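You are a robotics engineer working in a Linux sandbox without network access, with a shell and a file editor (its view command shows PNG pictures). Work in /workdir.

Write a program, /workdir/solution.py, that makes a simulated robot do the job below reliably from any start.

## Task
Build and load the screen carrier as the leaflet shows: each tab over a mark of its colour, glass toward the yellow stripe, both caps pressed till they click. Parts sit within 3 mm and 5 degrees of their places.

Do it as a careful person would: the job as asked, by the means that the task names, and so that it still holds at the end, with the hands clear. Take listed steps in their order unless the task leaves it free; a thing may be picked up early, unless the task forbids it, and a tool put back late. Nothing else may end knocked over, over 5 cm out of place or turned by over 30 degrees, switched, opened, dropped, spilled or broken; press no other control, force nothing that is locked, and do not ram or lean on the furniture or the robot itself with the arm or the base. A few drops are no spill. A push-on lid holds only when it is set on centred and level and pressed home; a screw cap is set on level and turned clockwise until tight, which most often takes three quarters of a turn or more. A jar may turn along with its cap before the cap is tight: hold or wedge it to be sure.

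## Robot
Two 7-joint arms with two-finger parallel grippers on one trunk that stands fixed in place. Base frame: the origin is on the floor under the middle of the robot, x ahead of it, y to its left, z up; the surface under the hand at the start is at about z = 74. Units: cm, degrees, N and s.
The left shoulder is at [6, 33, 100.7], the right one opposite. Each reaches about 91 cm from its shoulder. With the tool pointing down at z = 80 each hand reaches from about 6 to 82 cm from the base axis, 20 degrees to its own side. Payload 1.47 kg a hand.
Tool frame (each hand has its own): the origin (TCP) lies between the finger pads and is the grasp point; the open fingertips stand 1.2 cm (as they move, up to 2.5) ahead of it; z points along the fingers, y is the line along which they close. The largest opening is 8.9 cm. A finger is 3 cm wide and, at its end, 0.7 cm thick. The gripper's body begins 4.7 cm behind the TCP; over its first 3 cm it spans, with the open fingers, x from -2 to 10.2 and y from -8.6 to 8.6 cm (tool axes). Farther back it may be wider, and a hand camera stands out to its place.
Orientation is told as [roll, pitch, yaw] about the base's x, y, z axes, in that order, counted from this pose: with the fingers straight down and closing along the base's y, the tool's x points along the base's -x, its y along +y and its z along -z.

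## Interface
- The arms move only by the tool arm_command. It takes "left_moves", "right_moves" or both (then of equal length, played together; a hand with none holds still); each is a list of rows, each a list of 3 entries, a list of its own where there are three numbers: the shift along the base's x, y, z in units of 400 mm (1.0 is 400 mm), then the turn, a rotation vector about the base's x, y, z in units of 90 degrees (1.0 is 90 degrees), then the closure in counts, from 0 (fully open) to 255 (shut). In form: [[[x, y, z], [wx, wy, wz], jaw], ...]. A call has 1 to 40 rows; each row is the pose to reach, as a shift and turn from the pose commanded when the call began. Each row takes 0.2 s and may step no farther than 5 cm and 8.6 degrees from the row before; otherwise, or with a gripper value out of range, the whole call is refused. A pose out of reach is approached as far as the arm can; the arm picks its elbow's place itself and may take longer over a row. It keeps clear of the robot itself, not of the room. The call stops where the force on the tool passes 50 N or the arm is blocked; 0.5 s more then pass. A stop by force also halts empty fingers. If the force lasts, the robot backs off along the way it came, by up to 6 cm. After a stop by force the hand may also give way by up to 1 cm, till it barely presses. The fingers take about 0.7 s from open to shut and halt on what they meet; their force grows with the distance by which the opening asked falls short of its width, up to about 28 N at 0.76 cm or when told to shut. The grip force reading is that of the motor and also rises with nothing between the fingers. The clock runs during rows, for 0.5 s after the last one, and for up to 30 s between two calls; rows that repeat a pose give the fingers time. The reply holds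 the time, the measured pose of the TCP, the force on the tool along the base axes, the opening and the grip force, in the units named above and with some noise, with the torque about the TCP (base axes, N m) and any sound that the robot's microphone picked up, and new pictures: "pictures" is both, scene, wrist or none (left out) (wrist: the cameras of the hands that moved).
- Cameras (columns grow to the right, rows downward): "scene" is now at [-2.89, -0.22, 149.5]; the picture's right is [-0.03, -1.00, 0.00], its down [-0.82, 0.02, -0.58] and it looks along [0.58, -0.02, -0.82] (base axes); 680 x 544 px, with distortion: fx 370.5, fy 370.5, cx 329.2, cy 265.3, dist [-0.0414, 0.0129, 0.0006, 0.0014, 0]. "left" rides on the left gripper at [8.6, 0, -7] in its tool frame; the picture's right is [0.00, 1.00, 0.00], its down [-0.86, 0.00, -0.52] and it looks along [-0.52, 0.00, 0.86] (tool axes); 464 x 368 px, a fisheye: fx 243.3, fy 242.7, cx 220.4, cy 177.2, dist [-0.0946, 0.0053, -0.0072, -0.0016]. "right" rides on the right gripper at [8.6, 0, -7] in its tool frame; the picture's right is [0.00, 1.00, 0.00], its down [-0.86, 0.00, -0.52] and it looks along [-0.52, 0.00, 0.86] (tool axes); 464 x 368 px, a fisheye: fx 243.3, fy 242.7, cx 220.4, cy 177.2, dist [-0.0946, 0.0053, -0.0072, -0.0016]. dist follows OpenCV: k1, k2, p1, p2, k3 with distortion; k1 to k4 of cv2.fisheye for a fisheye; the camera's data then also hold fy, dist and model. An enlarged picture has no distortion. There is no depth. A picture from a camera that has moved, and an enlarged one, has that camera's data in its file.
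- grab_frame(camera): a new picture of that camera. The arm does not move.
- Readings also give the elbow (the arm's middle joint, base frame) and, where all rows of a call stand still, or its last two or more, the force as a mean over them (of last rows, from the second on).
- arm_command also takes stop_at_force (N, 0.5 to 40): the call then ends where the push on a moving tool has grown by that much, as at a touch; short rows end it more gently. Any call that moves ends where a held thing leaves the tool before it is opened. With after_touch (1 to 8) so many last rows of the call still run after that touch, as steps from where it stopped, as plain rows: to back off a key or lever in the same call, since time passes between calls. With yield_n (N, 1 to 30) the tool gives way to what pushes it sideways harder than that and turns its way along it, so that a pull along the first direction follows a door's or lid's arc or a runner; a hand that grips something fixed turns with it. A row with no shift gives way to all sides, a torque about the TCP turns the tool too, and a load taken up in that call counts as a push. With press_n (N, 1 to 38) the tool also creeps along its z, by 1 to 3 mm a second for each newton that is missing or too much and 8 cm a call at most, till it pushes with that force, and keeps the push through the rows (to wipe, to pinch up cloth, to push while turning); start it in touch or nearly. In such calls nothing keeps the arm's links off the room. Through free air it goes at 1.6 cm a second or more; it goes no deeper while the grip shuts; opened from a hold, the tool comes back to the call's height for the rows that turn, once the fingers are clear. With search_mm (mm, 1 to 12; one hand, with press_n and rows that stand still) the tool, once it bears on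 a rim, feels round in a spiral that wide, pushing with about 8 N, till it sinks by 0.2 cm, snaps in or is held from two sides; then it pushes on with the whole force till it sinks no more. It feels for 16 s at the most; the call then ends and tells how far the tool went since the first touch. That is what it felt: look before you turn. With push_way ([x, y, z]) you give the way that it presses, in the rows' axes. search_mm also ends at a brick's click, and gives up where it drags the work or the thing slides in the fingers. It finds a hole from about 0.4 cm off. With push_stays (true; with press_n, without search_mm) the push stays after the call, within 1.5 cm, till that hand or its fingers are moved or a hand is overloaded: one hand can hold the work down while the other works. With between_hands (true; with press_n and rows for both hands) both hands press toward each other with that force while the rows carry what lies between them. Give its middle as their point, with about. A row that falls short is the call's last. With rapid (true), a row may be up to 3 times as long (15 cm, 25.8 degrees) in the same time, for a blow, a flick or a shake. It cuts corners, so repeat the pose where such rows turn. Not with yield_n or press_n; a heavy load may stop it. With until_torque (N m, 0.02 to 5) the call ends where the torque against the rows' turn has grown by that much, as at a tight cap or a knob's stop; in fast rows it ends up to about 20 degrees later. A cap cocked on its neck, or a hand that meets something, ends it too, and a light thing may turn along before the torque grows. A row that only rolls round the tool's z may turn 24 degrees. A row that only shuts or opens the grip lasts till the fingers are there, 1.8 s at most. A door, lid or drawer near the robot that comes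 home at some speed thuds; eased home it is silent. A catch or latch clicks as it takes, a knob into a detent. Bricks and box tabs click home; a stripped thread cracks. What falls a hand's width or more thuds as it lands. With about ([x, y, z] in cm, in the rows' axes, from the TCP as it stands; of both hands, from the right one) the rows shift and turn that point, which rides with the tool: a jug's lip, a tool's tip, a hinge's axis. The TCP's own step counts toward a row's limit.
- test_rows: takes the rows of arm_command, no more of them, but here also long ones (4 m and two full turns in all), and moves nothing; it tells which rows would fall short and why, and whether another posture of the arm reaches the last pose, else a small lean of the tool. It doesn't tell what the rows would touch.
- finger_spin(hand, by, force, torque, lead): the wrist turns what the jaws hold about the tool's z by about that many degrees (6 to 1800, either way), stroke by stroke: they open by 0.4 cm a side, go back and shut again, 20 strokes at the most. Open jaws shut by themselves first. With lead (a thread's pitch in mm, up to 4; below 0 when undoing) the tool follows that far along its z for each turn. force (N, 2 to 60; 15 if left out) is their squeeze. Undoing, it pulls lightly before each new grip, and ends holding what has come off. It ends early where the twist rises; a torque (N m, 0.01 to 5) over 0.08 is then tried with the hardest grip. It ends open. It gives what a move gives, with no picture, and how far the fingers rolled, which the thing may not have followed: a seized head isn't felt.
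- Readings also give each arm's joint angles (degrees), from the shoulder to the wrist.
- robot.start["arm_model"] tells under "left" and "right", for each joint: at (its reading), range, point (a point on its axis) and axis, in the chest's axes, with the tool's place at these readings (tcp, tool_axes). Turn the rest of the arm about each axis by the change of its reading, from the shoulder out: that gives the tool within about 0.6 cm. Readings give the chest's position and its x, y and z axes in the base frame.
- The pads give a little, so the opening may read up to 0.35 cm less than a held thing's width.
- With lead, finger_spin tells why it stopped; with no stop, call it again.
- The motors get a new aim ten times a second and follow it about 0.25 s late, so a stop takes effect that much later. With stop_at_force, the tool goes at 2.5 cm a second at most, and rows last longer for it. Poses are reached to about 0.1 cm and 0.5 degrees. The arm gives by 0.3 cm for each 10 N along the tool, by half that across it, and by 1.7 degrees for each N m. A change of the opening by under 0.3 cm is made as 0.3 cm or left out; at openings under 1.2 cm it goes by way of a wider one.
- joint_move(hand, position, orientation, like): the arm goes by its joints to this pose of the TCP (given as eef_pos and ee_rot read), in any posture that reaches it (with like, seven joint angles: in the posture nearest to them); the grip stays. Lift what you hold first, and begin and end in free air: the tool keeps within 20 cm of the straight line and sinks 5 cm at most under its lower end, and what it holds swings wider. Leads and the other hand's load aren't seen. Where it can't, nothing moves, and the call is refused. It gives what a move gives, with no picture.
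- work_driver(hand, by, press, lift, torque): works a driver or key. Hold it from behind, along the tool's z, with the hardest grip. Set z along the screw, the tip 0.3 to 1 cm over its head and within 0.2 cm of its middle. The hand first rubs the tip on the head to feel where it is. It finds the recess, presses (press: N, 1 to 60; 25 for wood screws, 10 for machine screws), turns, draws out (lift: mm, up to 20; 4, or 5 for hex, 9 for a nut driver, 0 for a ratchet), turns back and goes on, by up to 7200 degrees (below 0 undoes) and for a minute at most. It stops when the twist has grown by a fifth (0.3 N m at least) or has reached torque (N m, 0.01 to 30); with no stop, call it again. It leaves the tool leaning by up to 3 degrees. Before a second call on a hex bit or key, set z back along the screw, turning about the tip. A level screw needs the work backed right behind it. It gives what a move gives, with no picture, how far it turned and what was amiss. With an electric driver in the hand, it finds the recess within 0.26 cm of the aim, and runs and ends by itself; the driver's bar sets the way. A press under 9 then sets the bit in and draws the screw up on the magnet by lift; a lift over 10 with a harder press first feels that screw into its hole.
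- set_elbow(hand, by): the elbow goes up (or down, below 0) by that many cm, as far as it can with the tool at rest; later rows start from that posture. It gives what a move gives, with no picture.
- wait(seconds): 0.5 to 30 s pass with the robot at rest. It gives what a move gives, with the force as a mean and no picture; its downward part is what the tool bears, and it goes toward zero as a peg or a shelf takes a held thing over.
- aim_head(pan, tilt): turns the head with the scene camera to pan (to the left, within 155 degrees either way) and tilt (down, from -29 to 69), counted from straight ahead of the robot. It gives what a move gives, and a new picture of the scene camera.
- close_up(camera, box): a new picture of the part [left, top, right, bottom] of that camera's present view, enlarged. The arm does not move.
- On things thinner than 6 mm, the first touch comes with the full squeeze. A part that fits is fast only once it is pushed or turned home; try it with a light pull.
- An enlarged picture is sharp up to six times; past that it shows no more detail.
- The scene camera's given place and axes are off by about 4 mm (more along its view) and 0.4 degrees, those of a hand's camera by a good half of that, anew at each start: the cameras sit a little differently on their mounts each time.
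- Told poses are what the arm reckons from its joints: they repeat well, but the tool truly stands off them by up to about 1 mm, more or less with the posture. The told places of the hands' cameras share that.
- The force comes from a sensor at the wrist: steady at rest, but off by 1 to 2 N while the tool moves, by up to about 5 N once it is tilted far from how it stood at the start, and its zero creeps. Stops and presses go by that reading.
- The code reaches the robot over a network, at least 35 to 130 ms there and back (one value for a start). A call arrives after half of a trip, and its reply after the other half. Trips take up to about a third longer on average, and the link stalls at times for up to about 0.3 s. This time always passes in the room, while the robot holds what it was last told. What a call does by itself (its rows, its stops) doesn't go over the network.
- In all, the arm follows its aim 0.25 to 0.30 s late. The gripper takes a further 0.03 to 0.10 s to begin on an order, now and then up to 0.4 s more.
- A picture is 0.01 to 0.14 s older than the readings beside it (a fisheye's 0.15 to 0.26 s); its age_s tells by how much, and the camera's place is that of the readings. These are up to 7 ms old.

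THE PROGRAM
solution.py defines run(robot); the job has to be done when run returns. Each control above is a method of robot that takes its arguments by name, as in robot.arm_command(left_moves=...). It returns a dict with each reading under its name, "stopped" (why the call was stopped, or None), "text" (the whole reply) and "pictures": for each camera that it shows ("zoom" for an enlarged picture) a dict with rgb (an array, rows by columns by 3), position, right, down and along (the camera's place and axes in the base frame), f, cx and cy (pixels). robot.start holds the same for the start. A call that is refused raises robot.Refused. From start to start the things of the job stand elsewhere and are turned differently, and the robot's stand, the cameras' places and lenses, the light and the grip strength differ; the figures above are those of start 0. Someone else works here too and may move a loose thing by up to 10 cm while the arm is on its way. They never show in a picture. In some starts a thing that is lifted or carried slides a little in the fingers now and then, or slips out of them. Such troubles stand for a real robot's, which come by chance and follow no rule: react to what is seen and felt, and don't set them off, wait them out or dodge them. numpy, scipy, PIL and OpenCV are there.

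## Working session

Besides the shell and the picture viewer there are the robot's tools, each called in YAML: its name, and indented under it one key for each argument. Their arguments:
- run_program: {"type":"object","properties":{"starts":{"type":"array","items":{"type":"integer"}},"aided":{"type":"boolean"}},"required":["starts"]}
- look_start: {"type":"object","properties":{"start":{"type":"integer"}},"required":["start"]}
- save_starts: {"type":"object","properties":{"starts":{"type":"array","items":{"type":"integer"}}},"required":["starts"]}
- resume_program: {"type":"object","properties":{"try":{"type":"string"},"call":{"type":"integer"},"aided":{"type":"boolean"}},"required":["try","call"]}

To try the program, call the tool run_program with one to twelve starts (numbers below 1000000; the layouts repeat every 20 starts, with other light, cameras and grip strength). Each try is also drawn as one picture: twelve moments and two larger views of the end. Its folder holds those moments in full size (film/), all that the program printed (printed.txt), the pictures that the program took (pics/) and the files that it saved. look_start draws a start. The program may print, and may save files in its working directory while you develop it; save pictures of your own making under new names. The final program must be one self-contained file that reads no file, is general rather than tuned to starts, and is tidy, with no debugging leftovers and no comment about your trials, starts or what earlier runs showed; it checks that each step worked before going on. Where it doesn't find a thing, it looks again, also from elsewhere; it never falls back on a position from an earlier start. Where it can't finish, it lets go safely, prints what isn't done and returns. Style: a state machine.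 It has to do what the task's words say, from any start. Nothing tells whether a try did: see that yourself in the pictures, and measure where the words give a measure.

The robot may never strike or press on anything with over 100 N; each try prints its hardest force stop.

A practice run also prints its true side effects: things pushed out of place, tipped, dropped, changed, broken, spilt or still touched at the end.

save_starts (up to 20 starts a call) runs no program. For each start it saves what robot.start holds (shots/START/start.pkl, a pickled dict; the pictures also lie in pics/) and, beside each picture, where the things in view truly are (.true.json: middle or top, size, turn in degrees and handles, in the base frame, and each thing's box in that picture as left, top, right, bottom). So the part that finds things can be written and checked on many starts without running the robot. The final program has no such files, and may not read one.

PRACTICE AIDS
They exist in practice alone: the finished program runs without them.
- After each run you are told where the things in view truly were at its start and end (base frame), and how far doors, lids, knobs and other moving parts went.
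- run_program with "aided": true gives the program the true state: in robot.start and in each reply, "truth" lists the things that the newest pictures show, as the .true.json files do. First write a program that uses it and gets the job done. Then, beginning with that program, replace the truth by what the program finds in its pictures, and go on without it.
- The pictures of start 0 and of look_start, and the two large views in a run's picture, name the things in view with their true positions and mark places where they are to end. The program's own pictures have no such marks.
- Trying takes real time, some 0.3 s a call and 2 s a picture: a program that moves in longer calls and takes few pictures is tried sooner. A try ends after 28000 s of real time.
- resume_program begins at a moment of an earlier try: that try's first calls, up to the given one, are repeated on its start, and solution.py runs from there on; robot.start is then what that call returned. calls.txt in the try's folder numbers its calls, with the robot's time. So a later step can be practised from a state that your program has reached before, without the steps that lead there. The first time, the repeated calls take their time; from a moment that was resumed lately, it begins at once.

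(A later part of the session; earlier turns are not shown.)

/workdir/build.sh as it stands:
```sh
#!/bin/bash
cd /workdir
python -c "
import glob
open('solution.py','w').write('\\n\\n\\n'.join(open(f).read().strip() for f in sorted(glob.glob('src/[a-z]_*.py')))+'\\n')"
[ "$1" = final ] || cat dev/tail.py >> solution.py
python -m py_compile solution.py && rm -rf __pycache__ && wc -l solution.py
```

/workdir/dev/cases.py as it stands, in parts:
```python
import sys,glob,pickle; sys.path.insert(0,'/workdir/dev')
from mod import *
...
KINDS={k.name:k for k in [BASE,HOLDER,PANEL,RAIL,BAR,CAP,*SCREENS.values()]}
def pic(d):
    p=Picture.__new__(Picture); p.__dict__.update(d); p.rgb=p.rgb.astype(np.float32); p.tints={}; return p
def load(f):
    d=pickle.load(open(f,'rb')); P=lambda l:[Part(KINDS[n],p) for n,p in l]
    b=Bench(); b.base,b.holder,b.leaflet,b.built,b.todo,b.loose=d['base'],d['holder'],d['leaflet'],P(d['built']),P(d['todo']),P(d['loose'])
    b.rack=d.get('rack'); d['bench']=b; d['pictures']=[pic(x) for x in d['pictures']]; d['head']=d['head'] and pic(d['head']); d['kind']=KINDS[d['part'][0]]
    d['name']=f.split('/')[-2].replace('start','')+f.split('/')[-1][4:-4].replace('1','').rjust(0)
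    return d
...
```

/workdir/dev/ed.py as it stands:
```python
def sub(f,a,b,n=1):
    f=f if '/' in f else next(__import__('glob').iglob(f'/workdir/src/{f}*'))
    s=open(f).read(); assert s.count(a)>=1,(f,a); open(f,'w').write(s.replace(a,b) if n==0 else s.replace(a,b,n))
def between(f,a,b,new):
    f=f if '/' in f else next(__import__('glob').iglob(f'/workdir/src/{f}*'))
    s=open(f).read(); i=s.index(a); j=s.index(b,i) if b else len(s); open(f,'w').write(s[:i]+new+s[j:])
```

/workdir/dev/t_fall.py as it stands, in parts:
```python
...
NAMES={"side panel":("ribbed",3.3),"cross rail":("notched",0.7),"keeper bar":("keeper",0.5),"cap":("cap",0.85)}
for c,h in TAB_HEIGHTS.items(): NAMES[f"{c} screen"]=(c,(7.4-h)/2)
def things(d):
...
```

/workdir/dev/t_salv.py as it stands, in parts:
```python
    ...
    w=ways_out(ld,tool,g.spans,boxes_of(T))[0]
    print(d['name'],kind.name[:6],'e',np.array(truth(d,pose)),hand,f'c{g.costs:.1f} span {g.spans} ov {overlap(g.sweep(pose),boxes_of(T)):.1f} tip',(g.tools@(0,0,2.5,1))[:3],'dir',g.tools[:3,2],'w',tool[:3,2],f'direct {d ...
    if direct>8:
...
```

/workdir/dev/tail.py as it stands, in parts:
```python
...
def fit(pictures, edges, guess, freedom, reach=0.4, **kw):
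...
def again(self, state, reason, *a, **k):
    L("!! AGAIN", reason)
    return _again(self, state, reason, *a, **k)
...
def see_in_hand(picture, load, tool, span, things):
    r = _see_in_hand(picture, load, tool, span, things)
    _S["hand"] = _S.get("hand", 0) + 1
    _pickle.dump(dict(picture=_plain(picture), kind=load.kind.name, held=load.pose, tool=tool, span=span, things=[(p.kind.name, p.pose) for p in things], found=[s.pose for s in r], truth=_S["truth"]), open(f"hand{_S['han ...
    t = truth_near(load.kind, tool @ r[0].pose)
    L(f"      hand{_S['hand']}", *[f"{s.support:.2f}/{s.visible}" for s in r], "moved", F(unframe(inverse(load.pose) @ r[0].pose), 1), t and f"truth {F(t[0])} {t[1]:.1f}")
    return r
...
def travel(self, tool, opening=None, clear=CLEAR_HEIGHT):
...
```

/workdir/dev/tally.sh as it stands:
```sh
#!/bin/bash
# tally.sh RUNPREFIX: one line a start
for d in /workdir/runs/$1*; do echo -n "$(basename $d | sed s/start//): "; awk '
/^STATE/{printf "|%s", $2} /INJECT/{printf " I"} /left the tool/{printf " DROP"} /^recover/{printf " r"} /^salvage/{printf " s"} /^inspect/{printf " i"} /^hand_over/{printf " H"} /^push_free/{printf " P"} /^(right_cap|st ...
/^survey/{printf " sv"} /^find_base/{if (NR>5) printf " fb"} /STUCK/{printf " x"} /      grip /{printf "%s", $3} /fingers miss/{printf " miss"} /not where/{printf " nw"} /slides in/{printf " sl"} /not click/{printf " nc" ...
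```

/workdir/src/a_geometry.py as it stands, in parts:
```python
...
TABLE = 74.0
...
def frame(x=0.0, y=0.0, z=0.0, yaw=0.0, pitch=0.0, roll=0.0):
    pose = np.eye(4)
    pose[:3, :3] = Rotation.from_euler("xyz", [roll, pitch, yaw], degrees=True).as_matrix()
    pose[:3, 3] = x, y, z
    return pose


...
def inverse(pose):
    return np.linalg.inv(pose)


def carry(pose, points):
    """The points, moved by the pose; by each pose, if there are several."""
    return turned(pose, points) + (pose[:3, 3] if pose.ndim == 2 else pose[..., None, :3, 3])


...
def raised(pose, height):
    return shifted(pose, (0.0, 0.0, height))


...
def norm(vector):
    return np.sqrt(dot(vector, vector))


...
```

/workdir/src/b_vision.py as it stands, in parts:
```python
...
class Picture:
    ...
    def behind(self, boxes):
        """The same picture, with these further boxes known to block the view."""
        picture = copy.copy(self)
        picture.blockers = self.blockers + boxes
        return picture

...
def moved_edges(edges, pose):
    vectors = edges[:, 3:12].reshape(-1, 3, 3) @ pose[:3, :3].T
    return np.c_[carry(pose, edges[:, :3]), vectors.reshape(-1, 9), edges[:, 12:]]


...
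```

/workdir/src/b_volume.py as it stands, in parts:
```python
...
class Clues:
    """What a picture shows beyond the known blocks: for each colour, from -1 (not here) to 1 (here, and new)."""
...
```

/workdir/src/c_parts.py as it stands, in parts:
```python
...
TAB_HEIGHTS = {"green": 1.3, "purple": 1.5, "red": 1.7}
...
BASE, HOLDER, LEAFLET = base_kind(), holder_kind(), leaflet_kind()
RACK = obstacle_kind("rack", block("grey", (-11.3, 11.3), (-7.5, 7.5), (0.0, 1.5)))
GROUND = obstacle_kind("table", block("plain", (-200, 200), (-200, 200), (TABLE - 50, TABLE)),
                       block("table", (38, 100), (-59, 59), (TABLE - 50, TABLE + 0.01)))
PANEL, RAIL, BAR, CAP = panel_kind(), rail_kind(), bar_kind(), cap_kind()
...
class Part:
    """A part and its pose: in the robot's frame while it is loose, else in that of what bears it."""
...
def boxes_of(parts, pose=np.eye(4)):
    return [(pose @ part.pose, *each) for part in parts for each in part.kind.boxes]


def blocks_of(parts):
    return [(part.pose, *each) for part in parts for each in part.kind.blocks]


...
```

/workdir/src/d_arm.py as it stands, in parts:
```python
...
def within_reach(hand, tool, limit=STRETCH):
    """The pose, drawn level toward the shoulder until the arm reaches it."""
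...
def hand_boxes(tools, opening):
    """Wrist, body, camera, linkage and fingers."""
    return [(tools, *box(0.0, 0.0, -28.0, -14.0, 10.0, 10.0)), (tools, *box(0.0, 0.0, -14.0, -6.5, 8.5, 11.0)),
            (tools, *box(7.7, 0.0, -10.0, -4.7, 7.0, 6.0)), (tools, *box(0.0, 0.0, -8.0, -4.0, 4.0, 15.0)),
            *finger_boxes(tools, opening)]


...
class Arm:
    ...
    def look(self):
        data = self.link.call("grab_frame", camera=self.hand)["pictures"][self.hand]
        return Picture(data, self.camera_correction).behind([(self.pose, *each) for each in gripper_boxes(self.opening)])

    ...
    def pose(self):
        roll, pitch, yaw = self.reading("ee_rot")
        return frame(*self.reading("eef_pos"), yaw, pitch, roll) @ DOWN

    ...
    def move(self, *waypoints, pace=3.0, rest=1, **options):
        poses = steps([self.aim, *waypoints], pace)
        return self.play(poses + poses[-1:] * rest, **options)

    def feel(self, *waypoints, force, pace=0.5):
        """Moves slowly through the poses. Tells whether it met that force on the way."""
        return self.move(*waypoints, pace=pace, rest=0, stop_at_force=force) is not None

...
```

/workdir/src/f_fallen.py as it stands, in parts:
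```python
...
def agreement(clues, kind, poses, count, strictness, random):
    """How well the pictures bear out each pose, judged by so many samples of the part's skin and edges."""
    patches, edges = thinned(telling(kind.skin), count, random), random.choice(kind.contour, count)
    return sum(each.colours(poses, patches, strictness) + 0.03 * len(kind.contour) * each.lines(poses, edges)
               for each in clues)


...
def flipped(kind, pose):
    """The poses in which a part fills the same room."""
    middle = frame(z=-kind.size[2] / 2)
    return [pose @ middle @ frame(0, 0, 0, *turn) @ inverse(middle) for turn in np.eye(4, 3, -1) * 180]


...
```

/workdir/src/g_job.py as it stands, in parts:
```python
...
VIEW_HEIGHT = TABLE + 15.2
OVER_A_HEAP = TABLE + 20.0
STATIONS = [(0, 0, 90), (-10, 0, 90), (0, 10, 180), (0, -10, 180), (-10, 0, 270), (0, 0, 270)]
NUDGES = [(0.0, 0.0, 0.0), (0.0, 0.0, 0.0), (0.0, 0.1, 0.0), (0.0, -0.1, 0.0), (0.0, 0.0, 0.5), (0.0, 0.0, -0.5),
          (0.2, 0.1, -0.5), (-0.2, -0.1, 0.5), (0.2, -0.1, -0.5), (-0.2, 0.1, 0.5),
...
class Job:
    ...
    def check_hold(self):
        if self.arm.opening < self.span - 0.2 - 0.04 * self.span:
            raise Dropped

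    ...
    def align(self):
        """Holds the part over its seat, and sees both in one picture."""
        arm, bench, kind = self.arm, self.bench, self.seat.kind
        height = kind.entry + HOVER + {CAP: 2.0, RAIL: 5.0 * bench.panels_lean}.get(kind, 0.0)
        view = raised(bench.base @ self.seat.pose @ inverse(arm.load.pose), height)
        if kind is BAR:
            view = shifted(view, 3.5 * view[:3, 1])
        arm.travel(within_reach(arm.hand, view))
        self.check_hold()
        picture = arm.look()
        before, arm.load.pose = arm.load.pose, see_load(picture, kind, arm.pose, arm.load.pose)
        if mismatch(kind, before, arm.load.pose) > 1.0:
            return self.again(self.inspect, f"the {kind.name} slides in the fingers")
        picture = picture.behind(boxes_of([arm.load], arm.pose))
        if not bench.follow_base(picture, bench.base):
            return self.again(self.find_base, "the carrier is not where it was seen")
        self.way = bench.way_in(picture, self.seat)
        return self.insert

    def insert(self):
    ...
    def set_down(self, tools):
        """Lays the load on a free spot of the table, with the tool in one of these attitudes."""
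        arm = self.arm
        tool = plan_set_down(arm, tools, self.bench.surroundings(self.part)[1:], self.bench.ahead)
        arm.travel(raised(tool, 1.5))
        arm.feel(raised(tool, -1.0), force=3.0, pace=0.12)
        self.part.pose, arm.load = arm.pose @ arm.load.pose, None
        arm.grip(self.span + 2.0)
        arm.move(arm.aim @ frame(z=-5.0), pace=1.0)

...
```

run_program:
  starts: [88,91,74,75,76,77]
  aided: true

```text
start 88: the program ran to its end; ended at 780 s after 378 calls; force stops 0; side effects: none; picture: runs/041_start88/film.png
truly, at the start (base frame, cm): carrier base middle [67.1, 1.0, 74.8], turned -99.0 degrees; ribbed side panel middle [65.3, 30.8, 77.8], turned -105.0 degrees; notched cross rail middle [63.5, 23.8, 77.3], turned -15.0 degrees; ribbed side panel middle [64.4, 27.1, 77.8], turned -105.0 degrees; notched cross rail middle [62.5, 20.1, 77.3], turned -15.0 degrees; keeper bar middle [67.8, 45.4, 74.5], turned 67.0 degrees; green-tabbed screen middle [69.6, -23.1, 78.9], turned -84.0 degrees; green-tabbed screen middle [60.9, -23.9, 78.9], turned -84.0 degrees; green-tabbed screen middle [75.3, -22.5, 78.9], turned 96.0 degrees; purple-tabbed screen middle [58.0, -24.2, 79.0], turned -84.0 degrees; purple-tabbed screen middle [66.7, -23.4, 79.0], turned 96.0 degrees; red-tabbed screen middle [63.8, -23.7, 79.1], turned -84.0 degrees; red-tabbed screen middle [72.5, -22.8, 79.1], turned -84.0 degrees; locking cap middle [61.4, -41.5, 74.8], turned 20.0 degrees; locking cap middle [50.4, -22.5, 74.8], turned -123.0 degrees; slotted panel holder middle [64.0, 25.6, 74.7], turned -105.0 degrees
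truly, at the end (base frame, cm): carrier base middle [58.4, 2.5, 74.8], turned -98.0 degrees; ribbed side panel middle [59.6, 10.7, 77.9], turned -98.0 degrees; notched cross rail middle [67.8, 1.2, 82.6], turned 82.0 degrees; ribbed side panel middle [57.4, -5.8, 77.9], turned 82.0 degrees; notched cross rail middle [49.2, 3.7, 82.6], turned 82.0 degrees; keeper bar middle [58.5, 2.4, 83.7], turned 83.0 degrees; green-tabbed screen middle [53.8, 3.1, 79.9], turned -98.0 degrees; green-tabbed screen middle [56.1, 2.8, 79.9], turned -98.0 degrees; green-tabbed screen middle [51.3, 3.4, 79.9], turned -98.0 degrees; purple-tabbed screen middle [60.8, 2.1, 80.0], turned -98.0 degrees; purple-tabbed screen middle [58.4, 2.5, 80.0], turned -98.0 degrees; red-tabbed screen middle [63.2, 1.8, 80.1], turned -98.0 degrees; red-tabbed screen middle [65.6, 1.5, 80.1], turned -98.0 degrees; locking cap middle [49.2, 3.7, 85.1], turned -36.0 degrees; locking cap middle [67.8, 1.2, 85.1], turned -165.0 degrees
The carrier is built and loaded.

start 91: the program ran to its end; ended at 1212 s after 495 calls; force stops 0; side effects: carrier cap on the floor; picture: runs/041_start91/film.png
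truly, at the start (base frame, cm): carrier base middle [65.8, -4.4, 74.8], turned -74.0 degrees; ribbed side panel middle [68.8, 23.6, 77.8], turned -88.0 degrees; notched cross rail middle [69.0, 16.3, 77.3], turned 2.0 degrees; ribbed side panel middle [68.9, 19.8, 77.8], turned -88.0 degrees; notched cross rail middle [69.2, 12.5, 77.3], turned 2.0 degrees; keeper bar middle [60.3, 41.5, 74.5], turned -137.0 degrees; green-tabbed screen middle [73.9, -30.1, 78.9], turned -92.0 degrees; green-tabbed screen middle [65.2, -29.8, 78.9], turned -92.0 degrees; green-tabbed screen middle [79.7, -30.4, 78.9], turned 88.0 degrees; purple-tabbed screen middle [62.3, -29.7, 79.0], turned -92.0 degrees; purple-tabbed screen middle [71.0, -30.0, 79.0], turned 88.0 degrees; red-tabbed screen middle [68.1, -29.9, 79.1], turned -92.0 degrees; red-tabbed screen middle [76.8, -30.3, 79.1], turned -92.0 degrees; locking cap middle [73.4, -45.0, 74.8], turned -8.0 degrees; locking cap middle [56.5, -32.9, 74.8], turned 32.0 degrees; slotted screen holder middle [71.0, -30.0, 75.1], turned -92.0 degrees
truly, at the end (base frame, cm): carrier base middle [59.1, -6.4, 74.8], turned -75.0 degrees; ribbed side panel middle [61.3, -14.4, 77.9], turned 105.0 degrees; notched cross rail middle [68.1, -3.9, 82.6], turned -75.0 degrees; ribbed side panel middle [56.9, 1.6, 77.9], turned -75.0 degrees; notched cross rail middle [50.0, -9.0, 82.6], turned -75.0 degrees; keeper bar middle [58.9, -6.4, 83.7], turned -75.0 degrees; green-tabbed screen middle [54.4, -7.6, 79.9], turned -75.0 degrees; green-tabbed screen middle [56.7, -7.0, 79.9], turned -75.0 degrees; green-tabbed screen middle [52.1, -8.2, 79.9], turned -75.0 degrees; purple-tabbed screen middle [61.4, -5.7, 80.0], turned -75.0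 degrees; purple-tabbed screen middle [59.0, -6.3, 80.0], turned -75.0 degrees; red-tabbed screen middle [63.7, -5.1, 80.1], turned -75.0 degrees; red-tabbed screen middle [66.0, -4.5, 80.1], turned -74.0 degrees; locking cap middle [68.1, -3.9, 85.1], turned 21.0 degrees
Stopped because the cap lies out of reach. Not done: cap

start 74: the program ran to its end; ended at 1370 s after 607 calls; force stops 0; side effects: none; picture: runs/041_start74/film.png
truly, at the start (base frame, cm): carrier base middle [65.8, -2.2, 74.8], turned -85.0 degrees; ribbed side panel middle [66.2, 27.2, 77.8], turned -91.0 degrees; notched cross rail middle [66.0, 19.9, 77.3], turned -1.0 degrees; ribbed side panel middle [66.1, 23.4, 77.8], turned -91.0 degrees; notched cross rail middle [65.9, 16.1, 77.3], turned -1.0 degrees; keeper bar middle [59.9, 43.4, 74.5], turned -98.0 degrees; green-tabbed screen middle [68.2, -26.8, 78.9], turned -83.0 degrees; green-tabbed screen middle [59.6, -27.9, 78.9], turned -83.0 degrees; green-tabbed screen middle [74.0, -26.2, 78.9], turned 97.0 degrees; purple-tabbed screen middle [56.7, -28.2, 79.0], turned -83.0 degrees; purple-tabbed screen middle [65.3, -27.2, 79.0], turned 97.0 degrees; red-tabbed screen middle [62.5, -27.5, 79.1], turned -83.0 degrees; red-tabbed screen middle [71.1, -26.5, 79.1], turned -83.0 degrees; locking cap middle [64.8, -44.7, 74.8], turned -76.0 degrees; locking cap middle [55.7, -42.3, 74.8], turned 50.0 degrees; slotted screen holder middle [65.3, -27.2, 75.1], turned -83.0 degrees
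truly, at the end (base frame, cm): carrier base middle [58.1, -3.1, 74.8], turned -85.0 degrees; ribbed side panel middle [57.5, 5.2, 77.9], turned -85.0 degrees; notched cross rail middle [48.9, -4.0, 82.6], turned -85.0 degrees; ribbed side panel middle [58.9, -11.5, 77.9], turned 95.0 degrees; notched cross rail middle [67.6, -2.3, 82.6], turned -85.0 degrees; keeper bar middle [58.2, -3.1, 83.7], turned 95.0 degrees; green-tabbed screen middle [53.5, -3.5, 79.9], turned -85.0 degrees; green-tabbed screen middle [55.8, -3.3, 79.9], turned -85.0 degrees; green-tabbed screen middle [51.1, -3.7, 79.9], turned -85.0 degrees; purple-tabbed screen middle [60.6, -2.8, 80.0], turned -85.0 degrees; purple-tabbed screen middle [58.2, -3.1, 80.0], turned -85.0 degrees; red-tabbed screen middle [63.0, -2.6, 80.1], turned -85.0 degrees; red-tabbed screen middle [65.4, -2.4, 80.1], turned -85.0 degrees; locking cap middle [48.9, -4.0, 85.1], turned -35.0 degrees; locking cap middle [67.6, -2.3, 85.1], turned 84.0 degrees
The carrier is built and loaded.

start 75: the program ran to its end; ended at 991 s after 469 calls; force stops 0; side effects: none; picture: runs/041_start75/film.png
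truly, at the start (base frame, cm): carrier base middle [58.6, 4.9, 74.8], turned -92.0 degrees; ribbed side panel middle [56.0, 32.0, 77.8], turned -96.0 degrees; notched cross rail middle [55.2, 24.7, 77.3], turned -6.0 degrees; ribbed side panel middle [55.5, 28.2, 77.8], turned -96.0 degrees; notched cross rail middle [54.8, 21.0, 77.3], turned -6.0 degrees; keeper bar middle [67.4, 49.2, 74.5], turned -1.0 degrees; green-tabbed screen middle [60.0, -19.4, 78.9], turned -103.0 degrees; green-tabbed screen middle [51.6, -17.4, 78.9], turned -103.0 degrees; green-tabbed screen middle [65.7, -20.7, 78.9], turned 77.0 degrees; purple-tabbed screen middle [48.8, -16.7, 79.0], turned -103.0 degrees; purple-tabbed screen middle [57.2, -18.7, 79.0], turned 77.0 degrees; red-tabbed screen middle [54.4, -18.0, 79.1], turned -103.0 degrees; red-tabbed screen middle [62.9, -20.0, 79.1], turned -103.0 degrees; locking cap middle [76.7, -27.2, 74.8], turned 138.0 degrees; locking cap middle [74.8, -35.4, 74.8], turned 163.0 degrees; slotted panel holder middle [55.4, 26.6, 74.7], turned -96.0 degrees
truly, at the end (base frame, cm): carrier base middle [58.6, 4.9, 74.8], turned -91.0 degrees; ribbed side panel middle [58.9, 13.3, 77.9], turned -91.0 degrees; notched cross rail middle [49.3, 5.2, 82.6], turned 89.0 degrees; ribbed side panel middle [58.5, -3.4, 77.9], turned 89.0 degrees; notched cross rail middle [68.0, 4.7, 82.6], turned 89.0 degrees; keeper bar middle [58.6, 4.9, 83.7], turned 89.0 degrees; green-tabbed screen middle [53.8, 5.1, 79.9], turned -91.0 degrees; green-tabbed screen middle [56.3, 5.1, 79.9], turned -91.0 degrees; green-tabbed screen middle [51.5, 5.2, 79.9], turned -91.0 degrees; purple-tabbed screen middle [61.1, 5.0, 80.0], turned -91.0 degrees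; purple-tabbed screen middle [58.7, 5.0, 80.0], turned -91.0 degrees; red-tabbed screen middle [63.5, 4.9, 80.1], turned -91.0 degrees; red-tabbed screen middle [65.9, 4.8, 80.1], turned -91.0 degrees; locking cap middle [68.0, 4.7, 85.1], turned -165.0 degrees; locking cap middle [59.1, -10.5, 77.0], turned -160.0 degrees
Stopped because the cap is lost from sight. Not done: cap

start 76: the program ran to its end; ended at 1018 s after 470 calls; force stops 0; side effects: none; picture: runs/041_start76/film.png
truly, at the start (base frame, cm): carrier base middle [70.3, -6.6, 74.8], turned 93.0 degrees; ribbed side panel middle [62.5, 21.1, 77.8], turned -99.0 degrees; notched cross rail middle [61.4, 13.9, 77.3], turned -9.0 degrees; ribbed side panel middle [61.9, 17.3, 77.8], turned -99.0 degrees; notched cross rail middle [60.8, 10.1, 77.3], turned -9.0 degrees; keeper bar middle [73.6, 29.6, 74.5], turned 89.0 degrees; green-tabbed screen middle [64.0, -29.5, 78.9], turned -86.0 degrees; green-tabbed screen middle [55.3, -30.1, 78.9], turned -86.0 degrees; green-tabbed screen middle [69.7, -29.1, 78.9], turned 94.0 degrees; purple-tabbed screen middle [52.4, -30.3, 79.0], turned -86.0 degrees; purple-tabbed screen middle [61.1, -29.7, 79.0], turned 94.0 degrees; red-tabbed screen middle [58.2, -29.9, 79.1], turned -86.0 degrees; red-tabbed screen middle [66.9, -29.3, 79.1], turned -86.0 degrees; locking cap middle [70.9, -44.6, 74.8], turned 162.0 degrees; locking cap middle [91.6, -39.2, 74.8], turned 37.0 degrees; slotted panel holder middle [61.7, 15.8, 74.7], turned -99.0 degrees
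truly, at the end (base frame, cm): carrier base middle [58.5, -7.7, 74.8], turned 93.0 degrees; ribbed side panel middle [58.9, -16.0, 77.9], turned 93.0 degrees; notched cross rail middle [49.1, -8.2, 82.6], turned -87.0 degrees; ribbed side panel middle [58.0, 0.6, 77.9], turned -87.0 degrees; notched cross rail middle [67.9, -7.1, 82.6], turned 93.0 degrees; keeper bar middle [58.6, -7.5, 83.7], turned 93.0 degrees; green-tabbed screen middle [63.2, -7.3, 79.9], turned 93.0 degrees; green-tabbed screen middle [60.9, -7.5, 79.9], turned 93.0 degrees; green-tabbed screen middle [65.6, -7.2, 79.9], turned 94.0 degrees; purple-tabbed screen middle [56.0, -7.7, 80.0], turned 93.0 degrees; purple-tabbed screen middle [58.4, -7.6, 80.0], turned 93.0 degrees; red-tabbed screen middle [53.7, -7.9, 80.1], turned 93.0 degrees; red-tabbed screen middle [51.2, -8.0, 80.1], turned 93.0 degrees; locking cap middle [58.3, -23.5, 77.0], turned -112.0 degrees; locking cap middle [91.6, -39.2, 74.8], turned 37.0 degrees
Stopped because the cap is lost from sight. Not done: cap, cap

start 77: the program ran to its end; ended at 115 s after 59 calls; force stops 0; side effects: none; picture: runs/041_start77/film.png
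truly, at the start (base frame, cm): carrier base middle [49.1, 2.0, 74.8], turned 171.0 degrees; ribbed side panel middle [53.3, 32.9, 77.8], turned -90.0 degrees; notched cross rail middle [53.3, 25.6, 77.3], turned 0.0 degrees; ribbed side panel middle [53.3, 29.1, 77.8], turned -90.0 degrees; notched cross rail middle [53.3, 21.8, 77.3], turned 0.0 degrees; keeper bar middle [50.5, 42.8, 74.5], turned -113.0 degrees; green-tabbed screen middle [55.3, -23.6, 78.9], turned -93.0 degrees; green-tabbed screen middle [46.6, -23.1, 78.9], turned -93.0 degrees; green-tabbed screen middle [61.1, -23.9, 78.9], turned 87.0 degrees; purple-tabbed screen middle [43.7, -22.9, 79.0], turned -93.0 degrees; purple-tabbed screen middle [52.4, -23.4, 79.0], turned 87.0 degrees; red-tabbed screen middle [49.5, -23.2, 79.1], turned -93.0 degrees; red-tabbed screen middle [58.2, -23.7, 79.1], turned -93.0 degrees; locking cap middle [64.4, -9.4, 74.8], turned -155.0 degrees; locking cap middle [41.4, -40.9, 74.8], turned 132.0 degrees; slotted panel holder middle [53.3, 27.5, 74.7], turned -90.0 degrees
truly, at the end (base frame, cm): carrier base middle [49.1, 2.0, 74.8], turned 171.0 degrees; ribbed side panel middle [62.2, 43.0, 74.6], turned -135.0 degrees; notched cross rail middle [53.3, 25.6, 77.3], turned 0.0 degrees; ribbed side panel middle [53.3, 29.1, 77.8], turned -90.0 degrees; notched cross rail middle [53.3, 21.8, 77.3], turned 0.0 degrees; keeper bar middle [49.3, 42.0, 74.5], turned -121.0 degrees; green-tabbed screen middle [55.3, -23.6, 78.9], turned -93.0 degrees; green-tabbed screen middle [46.6, -23.1, 78.9], turned -93.0 degrees; green-tabbed screen middle [61.1, -23.9, 78.9], turned 87.0 degrees; purple-tabbed screen middle [43.7, -22.9, 79.0], turned -93.0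 degrees; purple-tabbed screen middle [52.4, -23.4, 79.0], turned 87.0 degrees; red-tabbed screen middle [49.5, -23.2, 79.1], turned -93.0 degrees; red-tabbed screen middle [58.2, -23.7, 79.1], turned -93.0 degrees; locking cap middle [64.4, -9.4, 74.8], turned -155.0 degrees; locking cap middle [41.4, -40.9, 74.8], turned 132.0 degrees; slotted panel holder middle [53.3, 27.4, 74.7], turned -90.0 degrees
Stopped because the left arm does not get to where it is needed. Not done: side panel, side panel, cross rail, cross rail, red screen, red screen, purple screen, purple screen, green screen, green screen, green screen, keeper bar, cap, cap
```

```bash
cd /workdir && bash dev/tally.sh 041; awk '/^arrange/{on=1} on' runs/041_start77/log.txt | sed 's/ M \[[^]]*\]//; s/-0\.00/0/g; s/0\.00/0/g' | grep -v "aim_head\|held truth\|search" | cut -c1-190 | head -34
```

```text
041_74: |9 x x|10 x|11 I r sc2.6 i H i H i H i|12 I r sc11.4 U r sc11.3 U r sc11.1 U r sc11.6 U r sc11.5 U r sc11.6 U r sc11.3 U r sc11.8 U r|14 DONE
041_75: |2 sl i|6 x|8 x x|9 DROP r sc8.1 i H i x x|11 I DROP r sc0.7 i x x x i x x x sl i|13 I r GIVE UP the cap is lost from sight
041_76: |3 DROP r sc0.6 i|8 x x x i x x|11 I r sc0.7 i H i x x x i x x x x i|12 I r GIVE UP the cap is lost from sight
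041_77: |0 GIVE UP the left arm does not get to where it is needed
041_88: |1 nw|11 I r sc0.7 i x|12 I r sc0.8 U r|14 DONE
041_91: |4 DROP r sc4.5 i x|9 DROP r sc0.0 i|11 I r sc10.9 r sc2.5 i|13 I r sc12.6 r sc13.8 r sc7.2 r sc106.8 GIVE UP the cap lies out of reach
arrange side panel step 0
    #36 set_elbow {'hand': 'right', 'by': 20.0}  t68 [51.00 -0.61 89.17] J[6 24 34 103 -16 58 -83]
    #37 t74 r n26 [35.98 -57.03 101.97] [0.0 0.1 140.0] F [0.0 0.1 0.0] o 8.88 J[-40 -18 1 127 0 71 1]    
      fit14 pic41 base sup 1.00 of 270 moved [0.16 -0.10 0.18 0.69 0.09 -0.04] at [49.42 1.88 74.18 -99.65] truth [-0.07 -0.33 -0.18] 0.7 tilt 0
      slide [0 0 0] drag [0 0 0]
STATE 0 call 41
choose side panel step 0
      plan left 0.0 [0.0 0.0 -0.7 0.0 0.0 0.0] [0.0 0.0 -0.7 0.0 0.0 0.0]
find_part side panel step 0
    #42 set_elbow {'hand': 'left', 'by': 20.0}  t79 [36.01 56.98 102.01] J[0 -22 -34 126 -12 73 13]
    #43 t82 l n15 [53.02 32.66 89.26] [-0.1 0.1 -180.0] F [0.1 -0.1 -0.3] o 8.88 J[19 6 -19 124 2 51 -1]    
      fit15 pic44 side panel sup 0.97 of 120 moved [0.14 0 0 -0.15 0 0] at [53.36 32.70 81.10 179.85] truth [0.06 -0.20 0] 0.1 tilt 1
      fit16 pic44 side panel sup 0.80 of 120 moved [-0.14 -0.09 0 -0.16 0 0] at [53.36 32.71 81.10 -0.16] truth [-0.06 0.19 0] 0.2 tilt 1
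grasp side panel step 0
    #45 t84 l n2 [53.01 32.67 89.26] [-0.1 0.1 -180.0] F [0.1 -0.4 -0.2] o 2.28     
    #46 t86 l n4 [53.39 32.65 84.61] [-0.1 0.1 -180.0] F [-0.1 0.1 0.2] o 2.28     
    #47 t88 l n9 [53.34 32.73 80.39] [-0.1 0.1 -180.0] F [-0.2 -0.1 -0.1] o 2.28   {'stop_at_force': 6.0}  
    #48 t89 l n2 [53.34 32.70 80.40] [-0.2 0.1 -180.0] F [-0.8 0.8 0.2] o 1.08     
    #49 t90 l n3 [53.39 32.67 82.41] [-0.2 0.1 -180.0] F [0.0 0.4 -1.3] o 1.08     
align side panel step 0
    #50 t96 l n23 [57.59 0.59 82.82] [-0.3 0.1 80.6] F [-1.6 0.1 6.6] o 1.08 J[30 35 2 92 -2 53 -66]    
    #51 t97 l n3 [57.61 0.58 82.82] [-0.2 0.1 80.6] F [-2.3 1.3 12.8] o 1.08     
    #52 t98 l n3 [57.59 0.59 82.82] [-0.5 0.2 80.7] F [-2.6 1.6 18.7] o 1.08     
GIVE UP the left arm does not get to where it is needed
    #53 t104 l n25 [64.27 45.36 81.14] [0.7 0.1 135.3] F [-3.2 -0.5 11.7] o 1.08 J[1 36 -16 95 13 52 -65]    
    #54 t105 l n3 [64.30 45.04 81.11] [0.0 0.1 134.9] F [-0.3 1.0 2.7] o 1.08     
    #55 t106 l n3 [64.28 44.89 81.47] [0.3 -0.2 134.8] F [0.1 -0.4 -1.6] o 1.08     
    #56 t108 l n21 [64.35 44.86 81.15] [0.3 0.0 134.8] F [-0.2 -0.2 0.3] o 1.08 J[2 36 -16 96 12 51 -64]  {'stop_at_force': 3.0} row 6 (left hand): force changed by as much as was asked; the
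    #57 t109 l n2 [64.27 44.86 81.12] [0.3 0.0 134.8] F [0.0 -0.4 0.1] o 3.15     
    #58 t111 l n6 [64.32 44.88 86.16] [0.3 0.0 134.8] F [-0.2 -0.4 -0.1] o 3.15     
    #59 t115 l n18 [35.90 56.80 101.92] [0.3 -0.3 -140.1] F [-0.1 0.0 0.0] o 3.15 J[-6 -21 -29 127 -10 73 10]    
```

```bash
cd /workdir && grep -n "HOVER =" src/*.py; python - <<'E'
import sys; sys.path.insert(0,'dev')
from ed import *
sub('g_job','''        arm.travel(within_reach(arm.hand, view))
        self.check_hold()
        picture = arm.look()
''','''        arm.travel(within_reach(arm.hand, raised(view, SAG)))
        self.check_hold()
        if arm.move(within_reach(arm.hand, view), pace=0.5, stop_at_force=4.5):
            return self.again(self.inspect, f"the {kind.name} slides in the fingers")
        picture = arm.look()
''')
sub('g_job','''        arm.travel(raised(tool, 1.5))
        arm.feel(raised(tool, -1.0), force=3.0, pace=0.12)''','''        arm.travel(raised(tool, SAG + 0.5))
        arm.feel(raised(tool, -1.0), force=3.0, pace=0.12)''')
sub('g_job','''OVER_A_HEAP = TABLE + 20.0
''','''OVER_A_HEAP = TABLE + 20.0
SAG = 2.5       # by so much a part may hang lower in the fingers than it was taken
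''')
E
cat > dev/lg.sh <<'E'
#!/bin/bash
# lg.sh RUN FROMREGEX LINES [excluderegex]: the log from there on
awk -v s="$2" '$0~s{on=1} on' /workdir/runs/$1/log.txt | sed 's/ M \[[^]]*\]//; s/-0\.00/0/g; s/0\.00/0/g; s/J\[[^]]*\]//; s/{.stop_at_force.: \([0-9.]*\)}/saf\1/; s/(\(left\|right\) hand)//; s/force changed.*/STOP/; s/ t[0-9]* / /; s/  */ /g' | grep -v "aim_head\|held truth\|search\|set_elbow\| o 8.88 *$\|${4:-zzzz}" | cut -c1-140 | head -$3
E
bash dev/lg.sh 041_start76 "STATE 11" 130 "#\|^!!\|^insert\|^align\|group" | sed -n 4,60p
```

```text
src/e_plan.py:3:HOVER = 0.8
find_part keeper bar step 11
 fit74 pic298 keeper bar sup 1.00 of 173 moved [-0.06 -0.06 0 -0.13 0 0] at [73.64 29.74 75.00 -1.13] truth [-0.03 -0.15 0] 0.1 tilt 0
grasp keeper bar step 11
INJECT drop at row 16 of 20
recover keeper bar step 11
 locate case2 sup 0.99 of 496 at [61.3 -2.5 84.9 -179.1 -5.8 1.7] truth [-0.01 0.02 -0.02] tilt 6 own 6
salvage keeper bar step 11
 grip right c0.7 span 2.4 ov 0.0 tip [-2.4 0.0 -0.9] dir [0.0 0.0 -1.0] at [63.87 -2.37 86.28] [-0.1 -0.0 -1.0]
 shove ways [0 0 5] [-2 0 4] [1 0 5] [-4 0 8]
inspect keeper bar step 11
 hand5 0.30/102 moved [0.2 -0.0 0.4 0.0 4.0 -0.0] truth [-0.10 0.08 -0.32] -0.3
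 hand6 0.52/104 moved [-0.7 0.0 1.2 0.1 -0.1 0.0] truth [0.65 -0.04 -1.00] -0.1
 in hand [-1.6 0.0 0.3 -0.0 -0.1 -0.0] truth [0.65 -0.03 -1.00] -0.0 -> hand_over
hand_over keeper bar step 11
 pass c4.5 tip [2.4 0.0 0.1] dir [-0.6 0.0 -0.8] A [0.3 0.4 -0.9] B [55.63 2.77 109.47] [0.2 -0.3 -0.9]
 MISS
inspect keeper bar step 11
 hand7 0.81/102 moved [-0.3 -0.0 -1.4 -0.1 3.6 1.0] truth [1.04 0.02 0.02] -0.0
 hand8 0.99/103 moved [0.5 0.0 -1.6 0.0 4.9 -0.9] truth [0.12 -0.01 -0.03] -0.1
 in hand [-1.9 0.0 1.6 0.0 -4.3 -0.0] truth [0.51 -0.01 -0.10] -0.1 -> align
 load moved [0.07 -0.05 -0.05 -0.08 0.39 0] truth [0.51 0 0.01] 0.6 tilt 0
 fit76 pic346 cross rail sup 1.00 of 10 moved [-0.04 0 0 -0.01 0 0] at [49.05 -8.17 83.30 -86.95] truth [0.02 -0.05 0] -0.1 tilt 0
 fit77 pic346 cross rail sup 1.00 of 42 moved [-0.07 -0.01 0 0.02 0 0] at [67.80 -7.14 83.30 -86.91] truth [0.06 -0.01 0] -0.1 tilt 0
 short STUCK
 load moved [0.01 -0.01 -0.15 -0.01 0.65 0] truth [0.49 -0.05 0] 0.6 tilt 1
 fit79 pic351 cross rail sup 1.00 of 11 moved [-0.07 -0.03 0 0.02 0 0] at [49.02 -8.16 83.30 -86.94] truth [0.04 -0.02 0] -0.1 tilt 0
 fit80 pic351 cross rail sup 1.00 of 42 moved [-0.06 -0.02 0 0.03 0 0] at [67.81 -7.18 83.30 -86.92] truth [0.02 -0.01 0] -0.1 tilt 0
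 short STUCK
 load moved [-0.05 0.01 0 0 0.08 0] truth [0.54 -0.05 -0.01] 0.1 tilt 0
 fit82 pic357 cross rail sup 1.00 of 10 moved [-0.07 -0.03 0 0.02 0 0] at [49.01 -8.16 83.30 -86.92] truth [0.04 -0.01 0] -0.1 tilt 0
 fit83 pic357 cross rail sup 1.00 of 41 moved [-0.06 -0.01 0 0.04 0 0] at [67.80 -7.17 83.30 -86.90] truth [0.03 0 0] -0.1 tilt 0
 short STUCK
inspect keeper bar step 11
 hand9 0.80/104 moved [-0.4 -0.0 -0.0 -0.1 0.5 1.1] truth [0.98 0.12 0.01] 0.2
 hand10 0.98/103 moved [0.4 0.0 -0.0 0.2 0.2 -1.2] truth [0.06 0.02 0] -0.2
 in hand [-2.0 0.0 1.8 -0.0 -5.8 -0.0] truth [0.44 0 0.02] -0.0 -> align
 load moved [-0.06 -0.07 0.02 -0.11 -0.35 0] truth [0.63 -0.05 -0.02] 0.0 tilt 0
 fit85 pic369 cross rail sup 1.00 of 10 moved [-0.04 0 0 -0.02 0 0] at [49.05 -8.19 83.30 -86.93] truth [0.01 -0.05 0] -0.1 tilt 0
 fit86 pic369 cross rail sup 1.00 of 42 moved [-0.06 -0.01 0 0.02 0 0] at [67.82 -7.16 83.30 -86.89] truth [0.04 -0.02 0] -0.1 tilt 0
 short STUCK
 load moved [0.03 0 0 0.03 -0.24 0] truth [0.59 0.01 -0.07] 0.1 tilt 0
 fit88 pic374 cross rail sup 1.00 of 10 moved [-0.04 0 0 0 0 0] at [49.08 -8.17 83.30 -86.89] truth [0.03 0.02 0] -0.1 tilt 0
 fit89 pic374 cross rail sup 1.00 of 42 moved [-0.05 -0.01 0 0.03 0 0] at [67.84 -7.14 83.30 -86.86] truth [0.06 -0.04 0] -0.1 tilt 0
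 short STUCK
 load moved [0.04 -0.01 0 -0.02 -0.07 0] truth [0.57 0.04 -0.07] 0.1 tilt 0
 fit91 pic379 cross rail sup 1.00 of 11 moved [-0.03 0.01 0 0 0 0] at [49.06 -8.18 83.30 -86.93] truth [0.02 0.04 0] -0.1 tilt 0
 fit92 pic379 cross rail sup 1.00 of 42 moved [-0.07 -0.01 0 0.04 0 0] at [67.82 -7.13 83.30 -86.89] truth [0.07 -0.02 0] -0.1 tilt 0
 short STUCK
 load moved [0.02 0.04 0.01 0.02 0.04 0] truth [0.58 -0.06 -0.01] 0.1 tilt 0
 fit94 pic384 cross rail sup 1.00 of 10 moved [-0.05 -0.01 0 0 0 0] at [49.04 -8.18 83.30 -86.96] truth [0.02 0.06 0] -0.0 tilt 0
 fit95 pic384 cross rail sup 1.00 of 41 moved [-0.07 -0.01 0 0.04 0 0] at [67.82 -7.16 83.30 -86.91] truth [0.04 -0.02 0] -0.1 tilt 0
 short STUCK
inspect keeper bar step 11
 hand11 0.83/103 moved [0.1 -0.0 -0.0 -0.1 0.6 1.1] truth [0.42 0.05 -0.04] 0.2
 hand12 0.72/103 moved [1.5 -0.0 0.8 -0.1 1.8 0.3] truth [-1.01 0.06 -1.02] 0.3
 in hand [-2.8 0.0 1.4 -0.0 -6.3 0.0] truth [-0.35 0 -0.60] 0.1 -> align
 load moved [-0.17 -0.06 -0.55 -0.05 0.74 0] truth [-0.01 0.04 -0.01] 0.3 tilt 1
```

```bash
cd /workdir && ls runs/*/hand*.pkl | wc -l; grep -n "^def fit" -A62 src/b_vision.py | cut -d- -f2- | head -80; cat > dev/t_hand.py <<'E'
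# errors of see_in_hand over the saved cases
import sys,time,collections; sys.path.insert(0,'/workdir/dev')
from cases import *
NAMES={"side panel":("ribbed",270,3.3),"cross rail":("notched",0,0.7),"keeper bar":("keeper",90,0.5)}
for c,h in TAB_HEIGHTS.items(): NAMES[f"{c} screen"]=(c,180,(7.4-h)/2)
def err(d,kind,pose):
    name,_,dz=NAMES[kind.name]; c=carry(pose,(0,0,-dz))
    T=[t for t in d['truth'] if name in t['name']]
    t=min(T,key=lambda t:np.linalg.norm(t['centre']-c)); return pose[:3,:3].T@(t['centre']-c)
res=collections.defaultdict(list); t0=time.time()
for f in sorted(x for p in sys.argv[1].split(',') for x in glob.glob(f'/workdir/runs/{p}*/hand*.pkl')):
    d=pickle.load(open(f,'rb')); kind=KINDS[d['kind']]; things=[Part(KINDS.get(n) or {'table':GROUND,'rack':RACK,'leaflet':LEAFLET}[n],p) for n,p in d['things']]
    s=see_in_hand(pic(d['picture']),Part(kind,d['held']),d['tool'],d['span'],things)
    e=lambda poses:min((err(d,kind,d['tool']@p) for p in poses),key=np.linalg.norm)
    o,n,p=e(d['found']),e([x.pose for x in s]),e([d['held']]); res[kind.name[-6:]].append([np.linalg.norm(x) for x in (p,o,n)])
    if max(np.linalg.norm(o),np.linalg.norm(n))>0.6 and len(sys.argv)>2: print(f[14:-4].replace('start',''),kind.name[-6:],p.round(1),o.round(1),n.round(1),f'{max(x.support for x in s):.2f}')
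for k,v in res.items(): v=np.array(v); print(k,len(v),'prior/old/new median',np.median(v,0).round(2),'>0.6:',(v>0.6).sum(0))
print(f'{time.time()-t0:.0f}s')
E
```

```text
234
293:def fit(pictures, edges, guess, freedom, reach=0.4):
    """Moves the pose until the edges lie on those of the pictures.

    freedom holds the leeway for x, y, z, yaw, pitch and roll in the thing's own frame.
    """
    def misses(values):
        return np.concatenate([each.misses(guess @ frame(*values)) for each in matches])

    values = np.zeros(6)
    for share in (1.0, 1.0, 0.5, 0.25, 0.1, 0.1):
        matches = [match_edges(picture, edges, guess @ frame(*values), reach * share) for picture in pictures]
        visible = sum(each.expected for each in matches)
        if len(misses(values)) < 8:
            return Fit(guess, 0.0, visible, matches)
        values = adjust(misses, values, freedom, max(0.8, 1.5 * np.percentile(np.abs(misses(values)), 75)))
    return Fit(guess @ frame(*values), np.sum(np.abs(misses(values)) < 1.0) / visible, visible, matches)


def hand_eye(views, guess):
    """The true pose of a level thing and the camera's correction, from its matches in several views.

    Returns None if the views do not agree.
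    """
    def misses(values):
        return np.concatenate([view.misses(guess @ frame(*values[6:]), view.picture.pose @ frame(*values[:6]))
                               for view in views])

    values = np.zeros(12)
    for softness in (5.0, 0.8):
        values = adjust(misses, values, (0.3, 0.3, 0.3, 0.35, 0.35, 0.35, 0.5, 0.5, 0, 3.0, 0, 0), softness)
    if np.percentile(np.abs(misses(values)), 80) > 1.0:
        return None
    return guess @ frame(*values[6:]), frame(*values[:6])
```

```bash
cd /workdir && python - <<'E'
import sys; sys.path.insert(0,'dev')
from ed import *
between('f_fallen','def see_in_hand',None,'''def see_in_hand(picture, load, tool, span, things):
    """The fit, in the tool's frame, of a part that may have slid and turned between the fingers; for each flip."""
    kind, hand = load.kind, hand_boxes(tool, span)

    def refined(pose):
        for reach in (0.6, 0.3):
            hidden = picture.behind(hand + boxes_of([Part(kind, pose)], tool))
            sight = fit([hidden], moved_edges(kind.contour, pose), tool, (0.5, 0.05, 0.5, 0.3, 3.0, 0.3), reach)
            sight.pose = pose = inverse(tool) @ sight.pose @ pose
        return sight

    clues = Clues(picture, blocks_of(things) + [(pose, "black", low, high) for pose, low, high in hand])
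    shifts = itertools.product(np.arange(-2.4, 2.5, 0.4), np.arange(-2.4, 2.5, 0.4), range(-30, 31, 3))
    slides = np.array([frame(x, 0.0, z + 1.5, pitch=pitch) @ frame(z=-1.5) for x, z, pitch in shifts])
    scores = agreement([clues], kind, tool @ slides @ load.pose, 200, 0.7, np.random.default_rng(0))
    sights = [refined(pose @ frame(x=along)) for pose in (load.pose, slides[scores.argmax()] @ load.pose)
              for along in (0.0, -0.8, 0.8)]
    best = max(sights, key=lambda sight: sight.support + 0.04 * (sight is sights[0]))
    return [best, *map(refined, flipped(kind, best.pose)[1:] if kind in (PANEL, RAIL) else [])]


''')
E
./build.sh; export OMP_NUM_THREADS=1 OPENBLAS_NUM_THREADS=1; timeout 570 python dev/t_hand.py 03,04 v
```

```text
2685 solution.py
031_63/hand3 screen [-0.2 -0.2  0.2] [ 0.3 -0.1  1. ] [ 0.3 -0.1  1. ] 0.37
031_63/hand5 screen [-0.2 -0.1  0.3] [ 0.5 -0.2 -0.7] [ 0.3 -0.1  0.2] 0.18
031_63/hand7 screen [-0.2 -0.1  0.3] [ 0.5 -0.1 -0.7] [ 0.2 -0.1 -0. ] 0.31
040_69/hand16 s rail [-0.2 -0.6 -0.1] [ 0.   0.3 -0.1] [-1.4  0.3 -0.1] 0.43
040_69/hand5  panel [-0.  -0.   0.1] [ 2.1 -0.   0.5] [ 0.1 -0.  -0.1] 0.86
040_69/hand8  panel [ 0.3  0.1 -0.1] [0.1 0.7 0.1] [ 0.   0.1 -0. ] 0.86
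040_70/hand11 s rail [-0.  -0.2 -0. ] [-0.   0.7 -0. ] [-0.1 -0.5 -0. ] 0.43
040_70/hand15 s rail [-0.1  0.  -0. ] [-1.3  0.   0.1] [-0.1  0.   0.1] 0.52
040_72/hand2  panel [-0.1 -0.  -0.1] [ 1.7 -0.5  0.1] [-0.2 -0.1 -0. ] 0.90
040_73/hand13 s rail [-0. -0.  0.] [1.7 0.  0. ] [0.1 0.  0.1] 0.58
040_73/hand14 s rail [ 0.1  0.  -0. ] [ 1.7  0.  -0.2] [-0.1 -0.   0. ] 0.59
040_73/hand5  panel [-0.1  0.  -0.1] [-1.7 -0.6  0.1] [0.1 0.  0. ] 0.89
040_73/hand6  panel [-0.1 -0.  -0.1] [-1.5 -0.6  0.1] [-0.2  0.1  0. ] 0.69
041_74/hand1 er bar [ 0.1  0.  -0.2] [ 2.3  0.  -0.2] [ 0.1  0.  -0.2] 0.60
041_74/hand3 er bar [ 1.2  0.  -0.2] [ 2.8  0.  -0.2] [ 2.2  0.  -0.2] 0.52
041_74/hand5 er bar [ 1.5 -0.  -0.1] [ 3.3 -0.  -0.2] [ 2.2 -0.  -0.2] 0.51
041_74/hand7 er bar [ 1.7 -0.  -0.1] [ 0.1 -0.   0.2] [ 1.3 -0.  -0.2] 0.59
041_75/hand12 er bar [0.8 0.1 0. ] [-1.2  0.1 -0.1] [-0.1  0.  -0.1] 0.97
041_75/hand7 er bar [ 0.1  0.  -0. ] [ 0.9  0.1 -0.1] [ 0.   0.1 -0.1] 0.93
041_75/hand8 er bar [0.  0.1 0. ] [-1.7  0.1 -0.1] [-0.1  0.  -0. ] 0.88
041_75/hand9 er bar [0.5 0.1 0. ] [1.7 0.1 0. ] [0.1 0.2 0. ] 0.94
041_76/hand12 er bar [ 0.5  0.1 -0.2] [-1.   0.1 -1. ] [ 0.1  0.1 -0. ] 0.98
041_76/hand6 er bar [-0.1 -0.   0.2] [ 0.6 -0.  -1. ] [ 0.1 -0.   0. ] 0.80
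041_76/hand7 er bar [ 0.8  0.  -1.4] [1. 0. 0.] [-0.1  0.   0. ] 0.97
041_76/hand9 er bar [ 0.6  0.1 -0. ] [1.  0.1 0. ] [-0.1  0.1 -0. ] 0.99
041_88/hand2 er bar [-0. -0. -0.] [ 1.2 -0.   0.1] [ 0.1 -0.   0.1] 0.99
041_91/hand5 er bar [ 0.   0.  -0.1] [1.3 0.  0.1] [-0.   0.   0.1] 0.52
screen 74 prior/old/new median [0.2  0.19 0.19] >0.6: [4 3 1]
 panel 38 prior/old/new median [0.23 0.15 0.13] >0.6: [10  5  0]
s rail 32 prior/old/new median [0.19 0.18 0.14] >0.6: [4 4 1]
er bar 26 prior/old/new median [0.51 0.66 0.12] >0.6: [10 13  3]
155s
```

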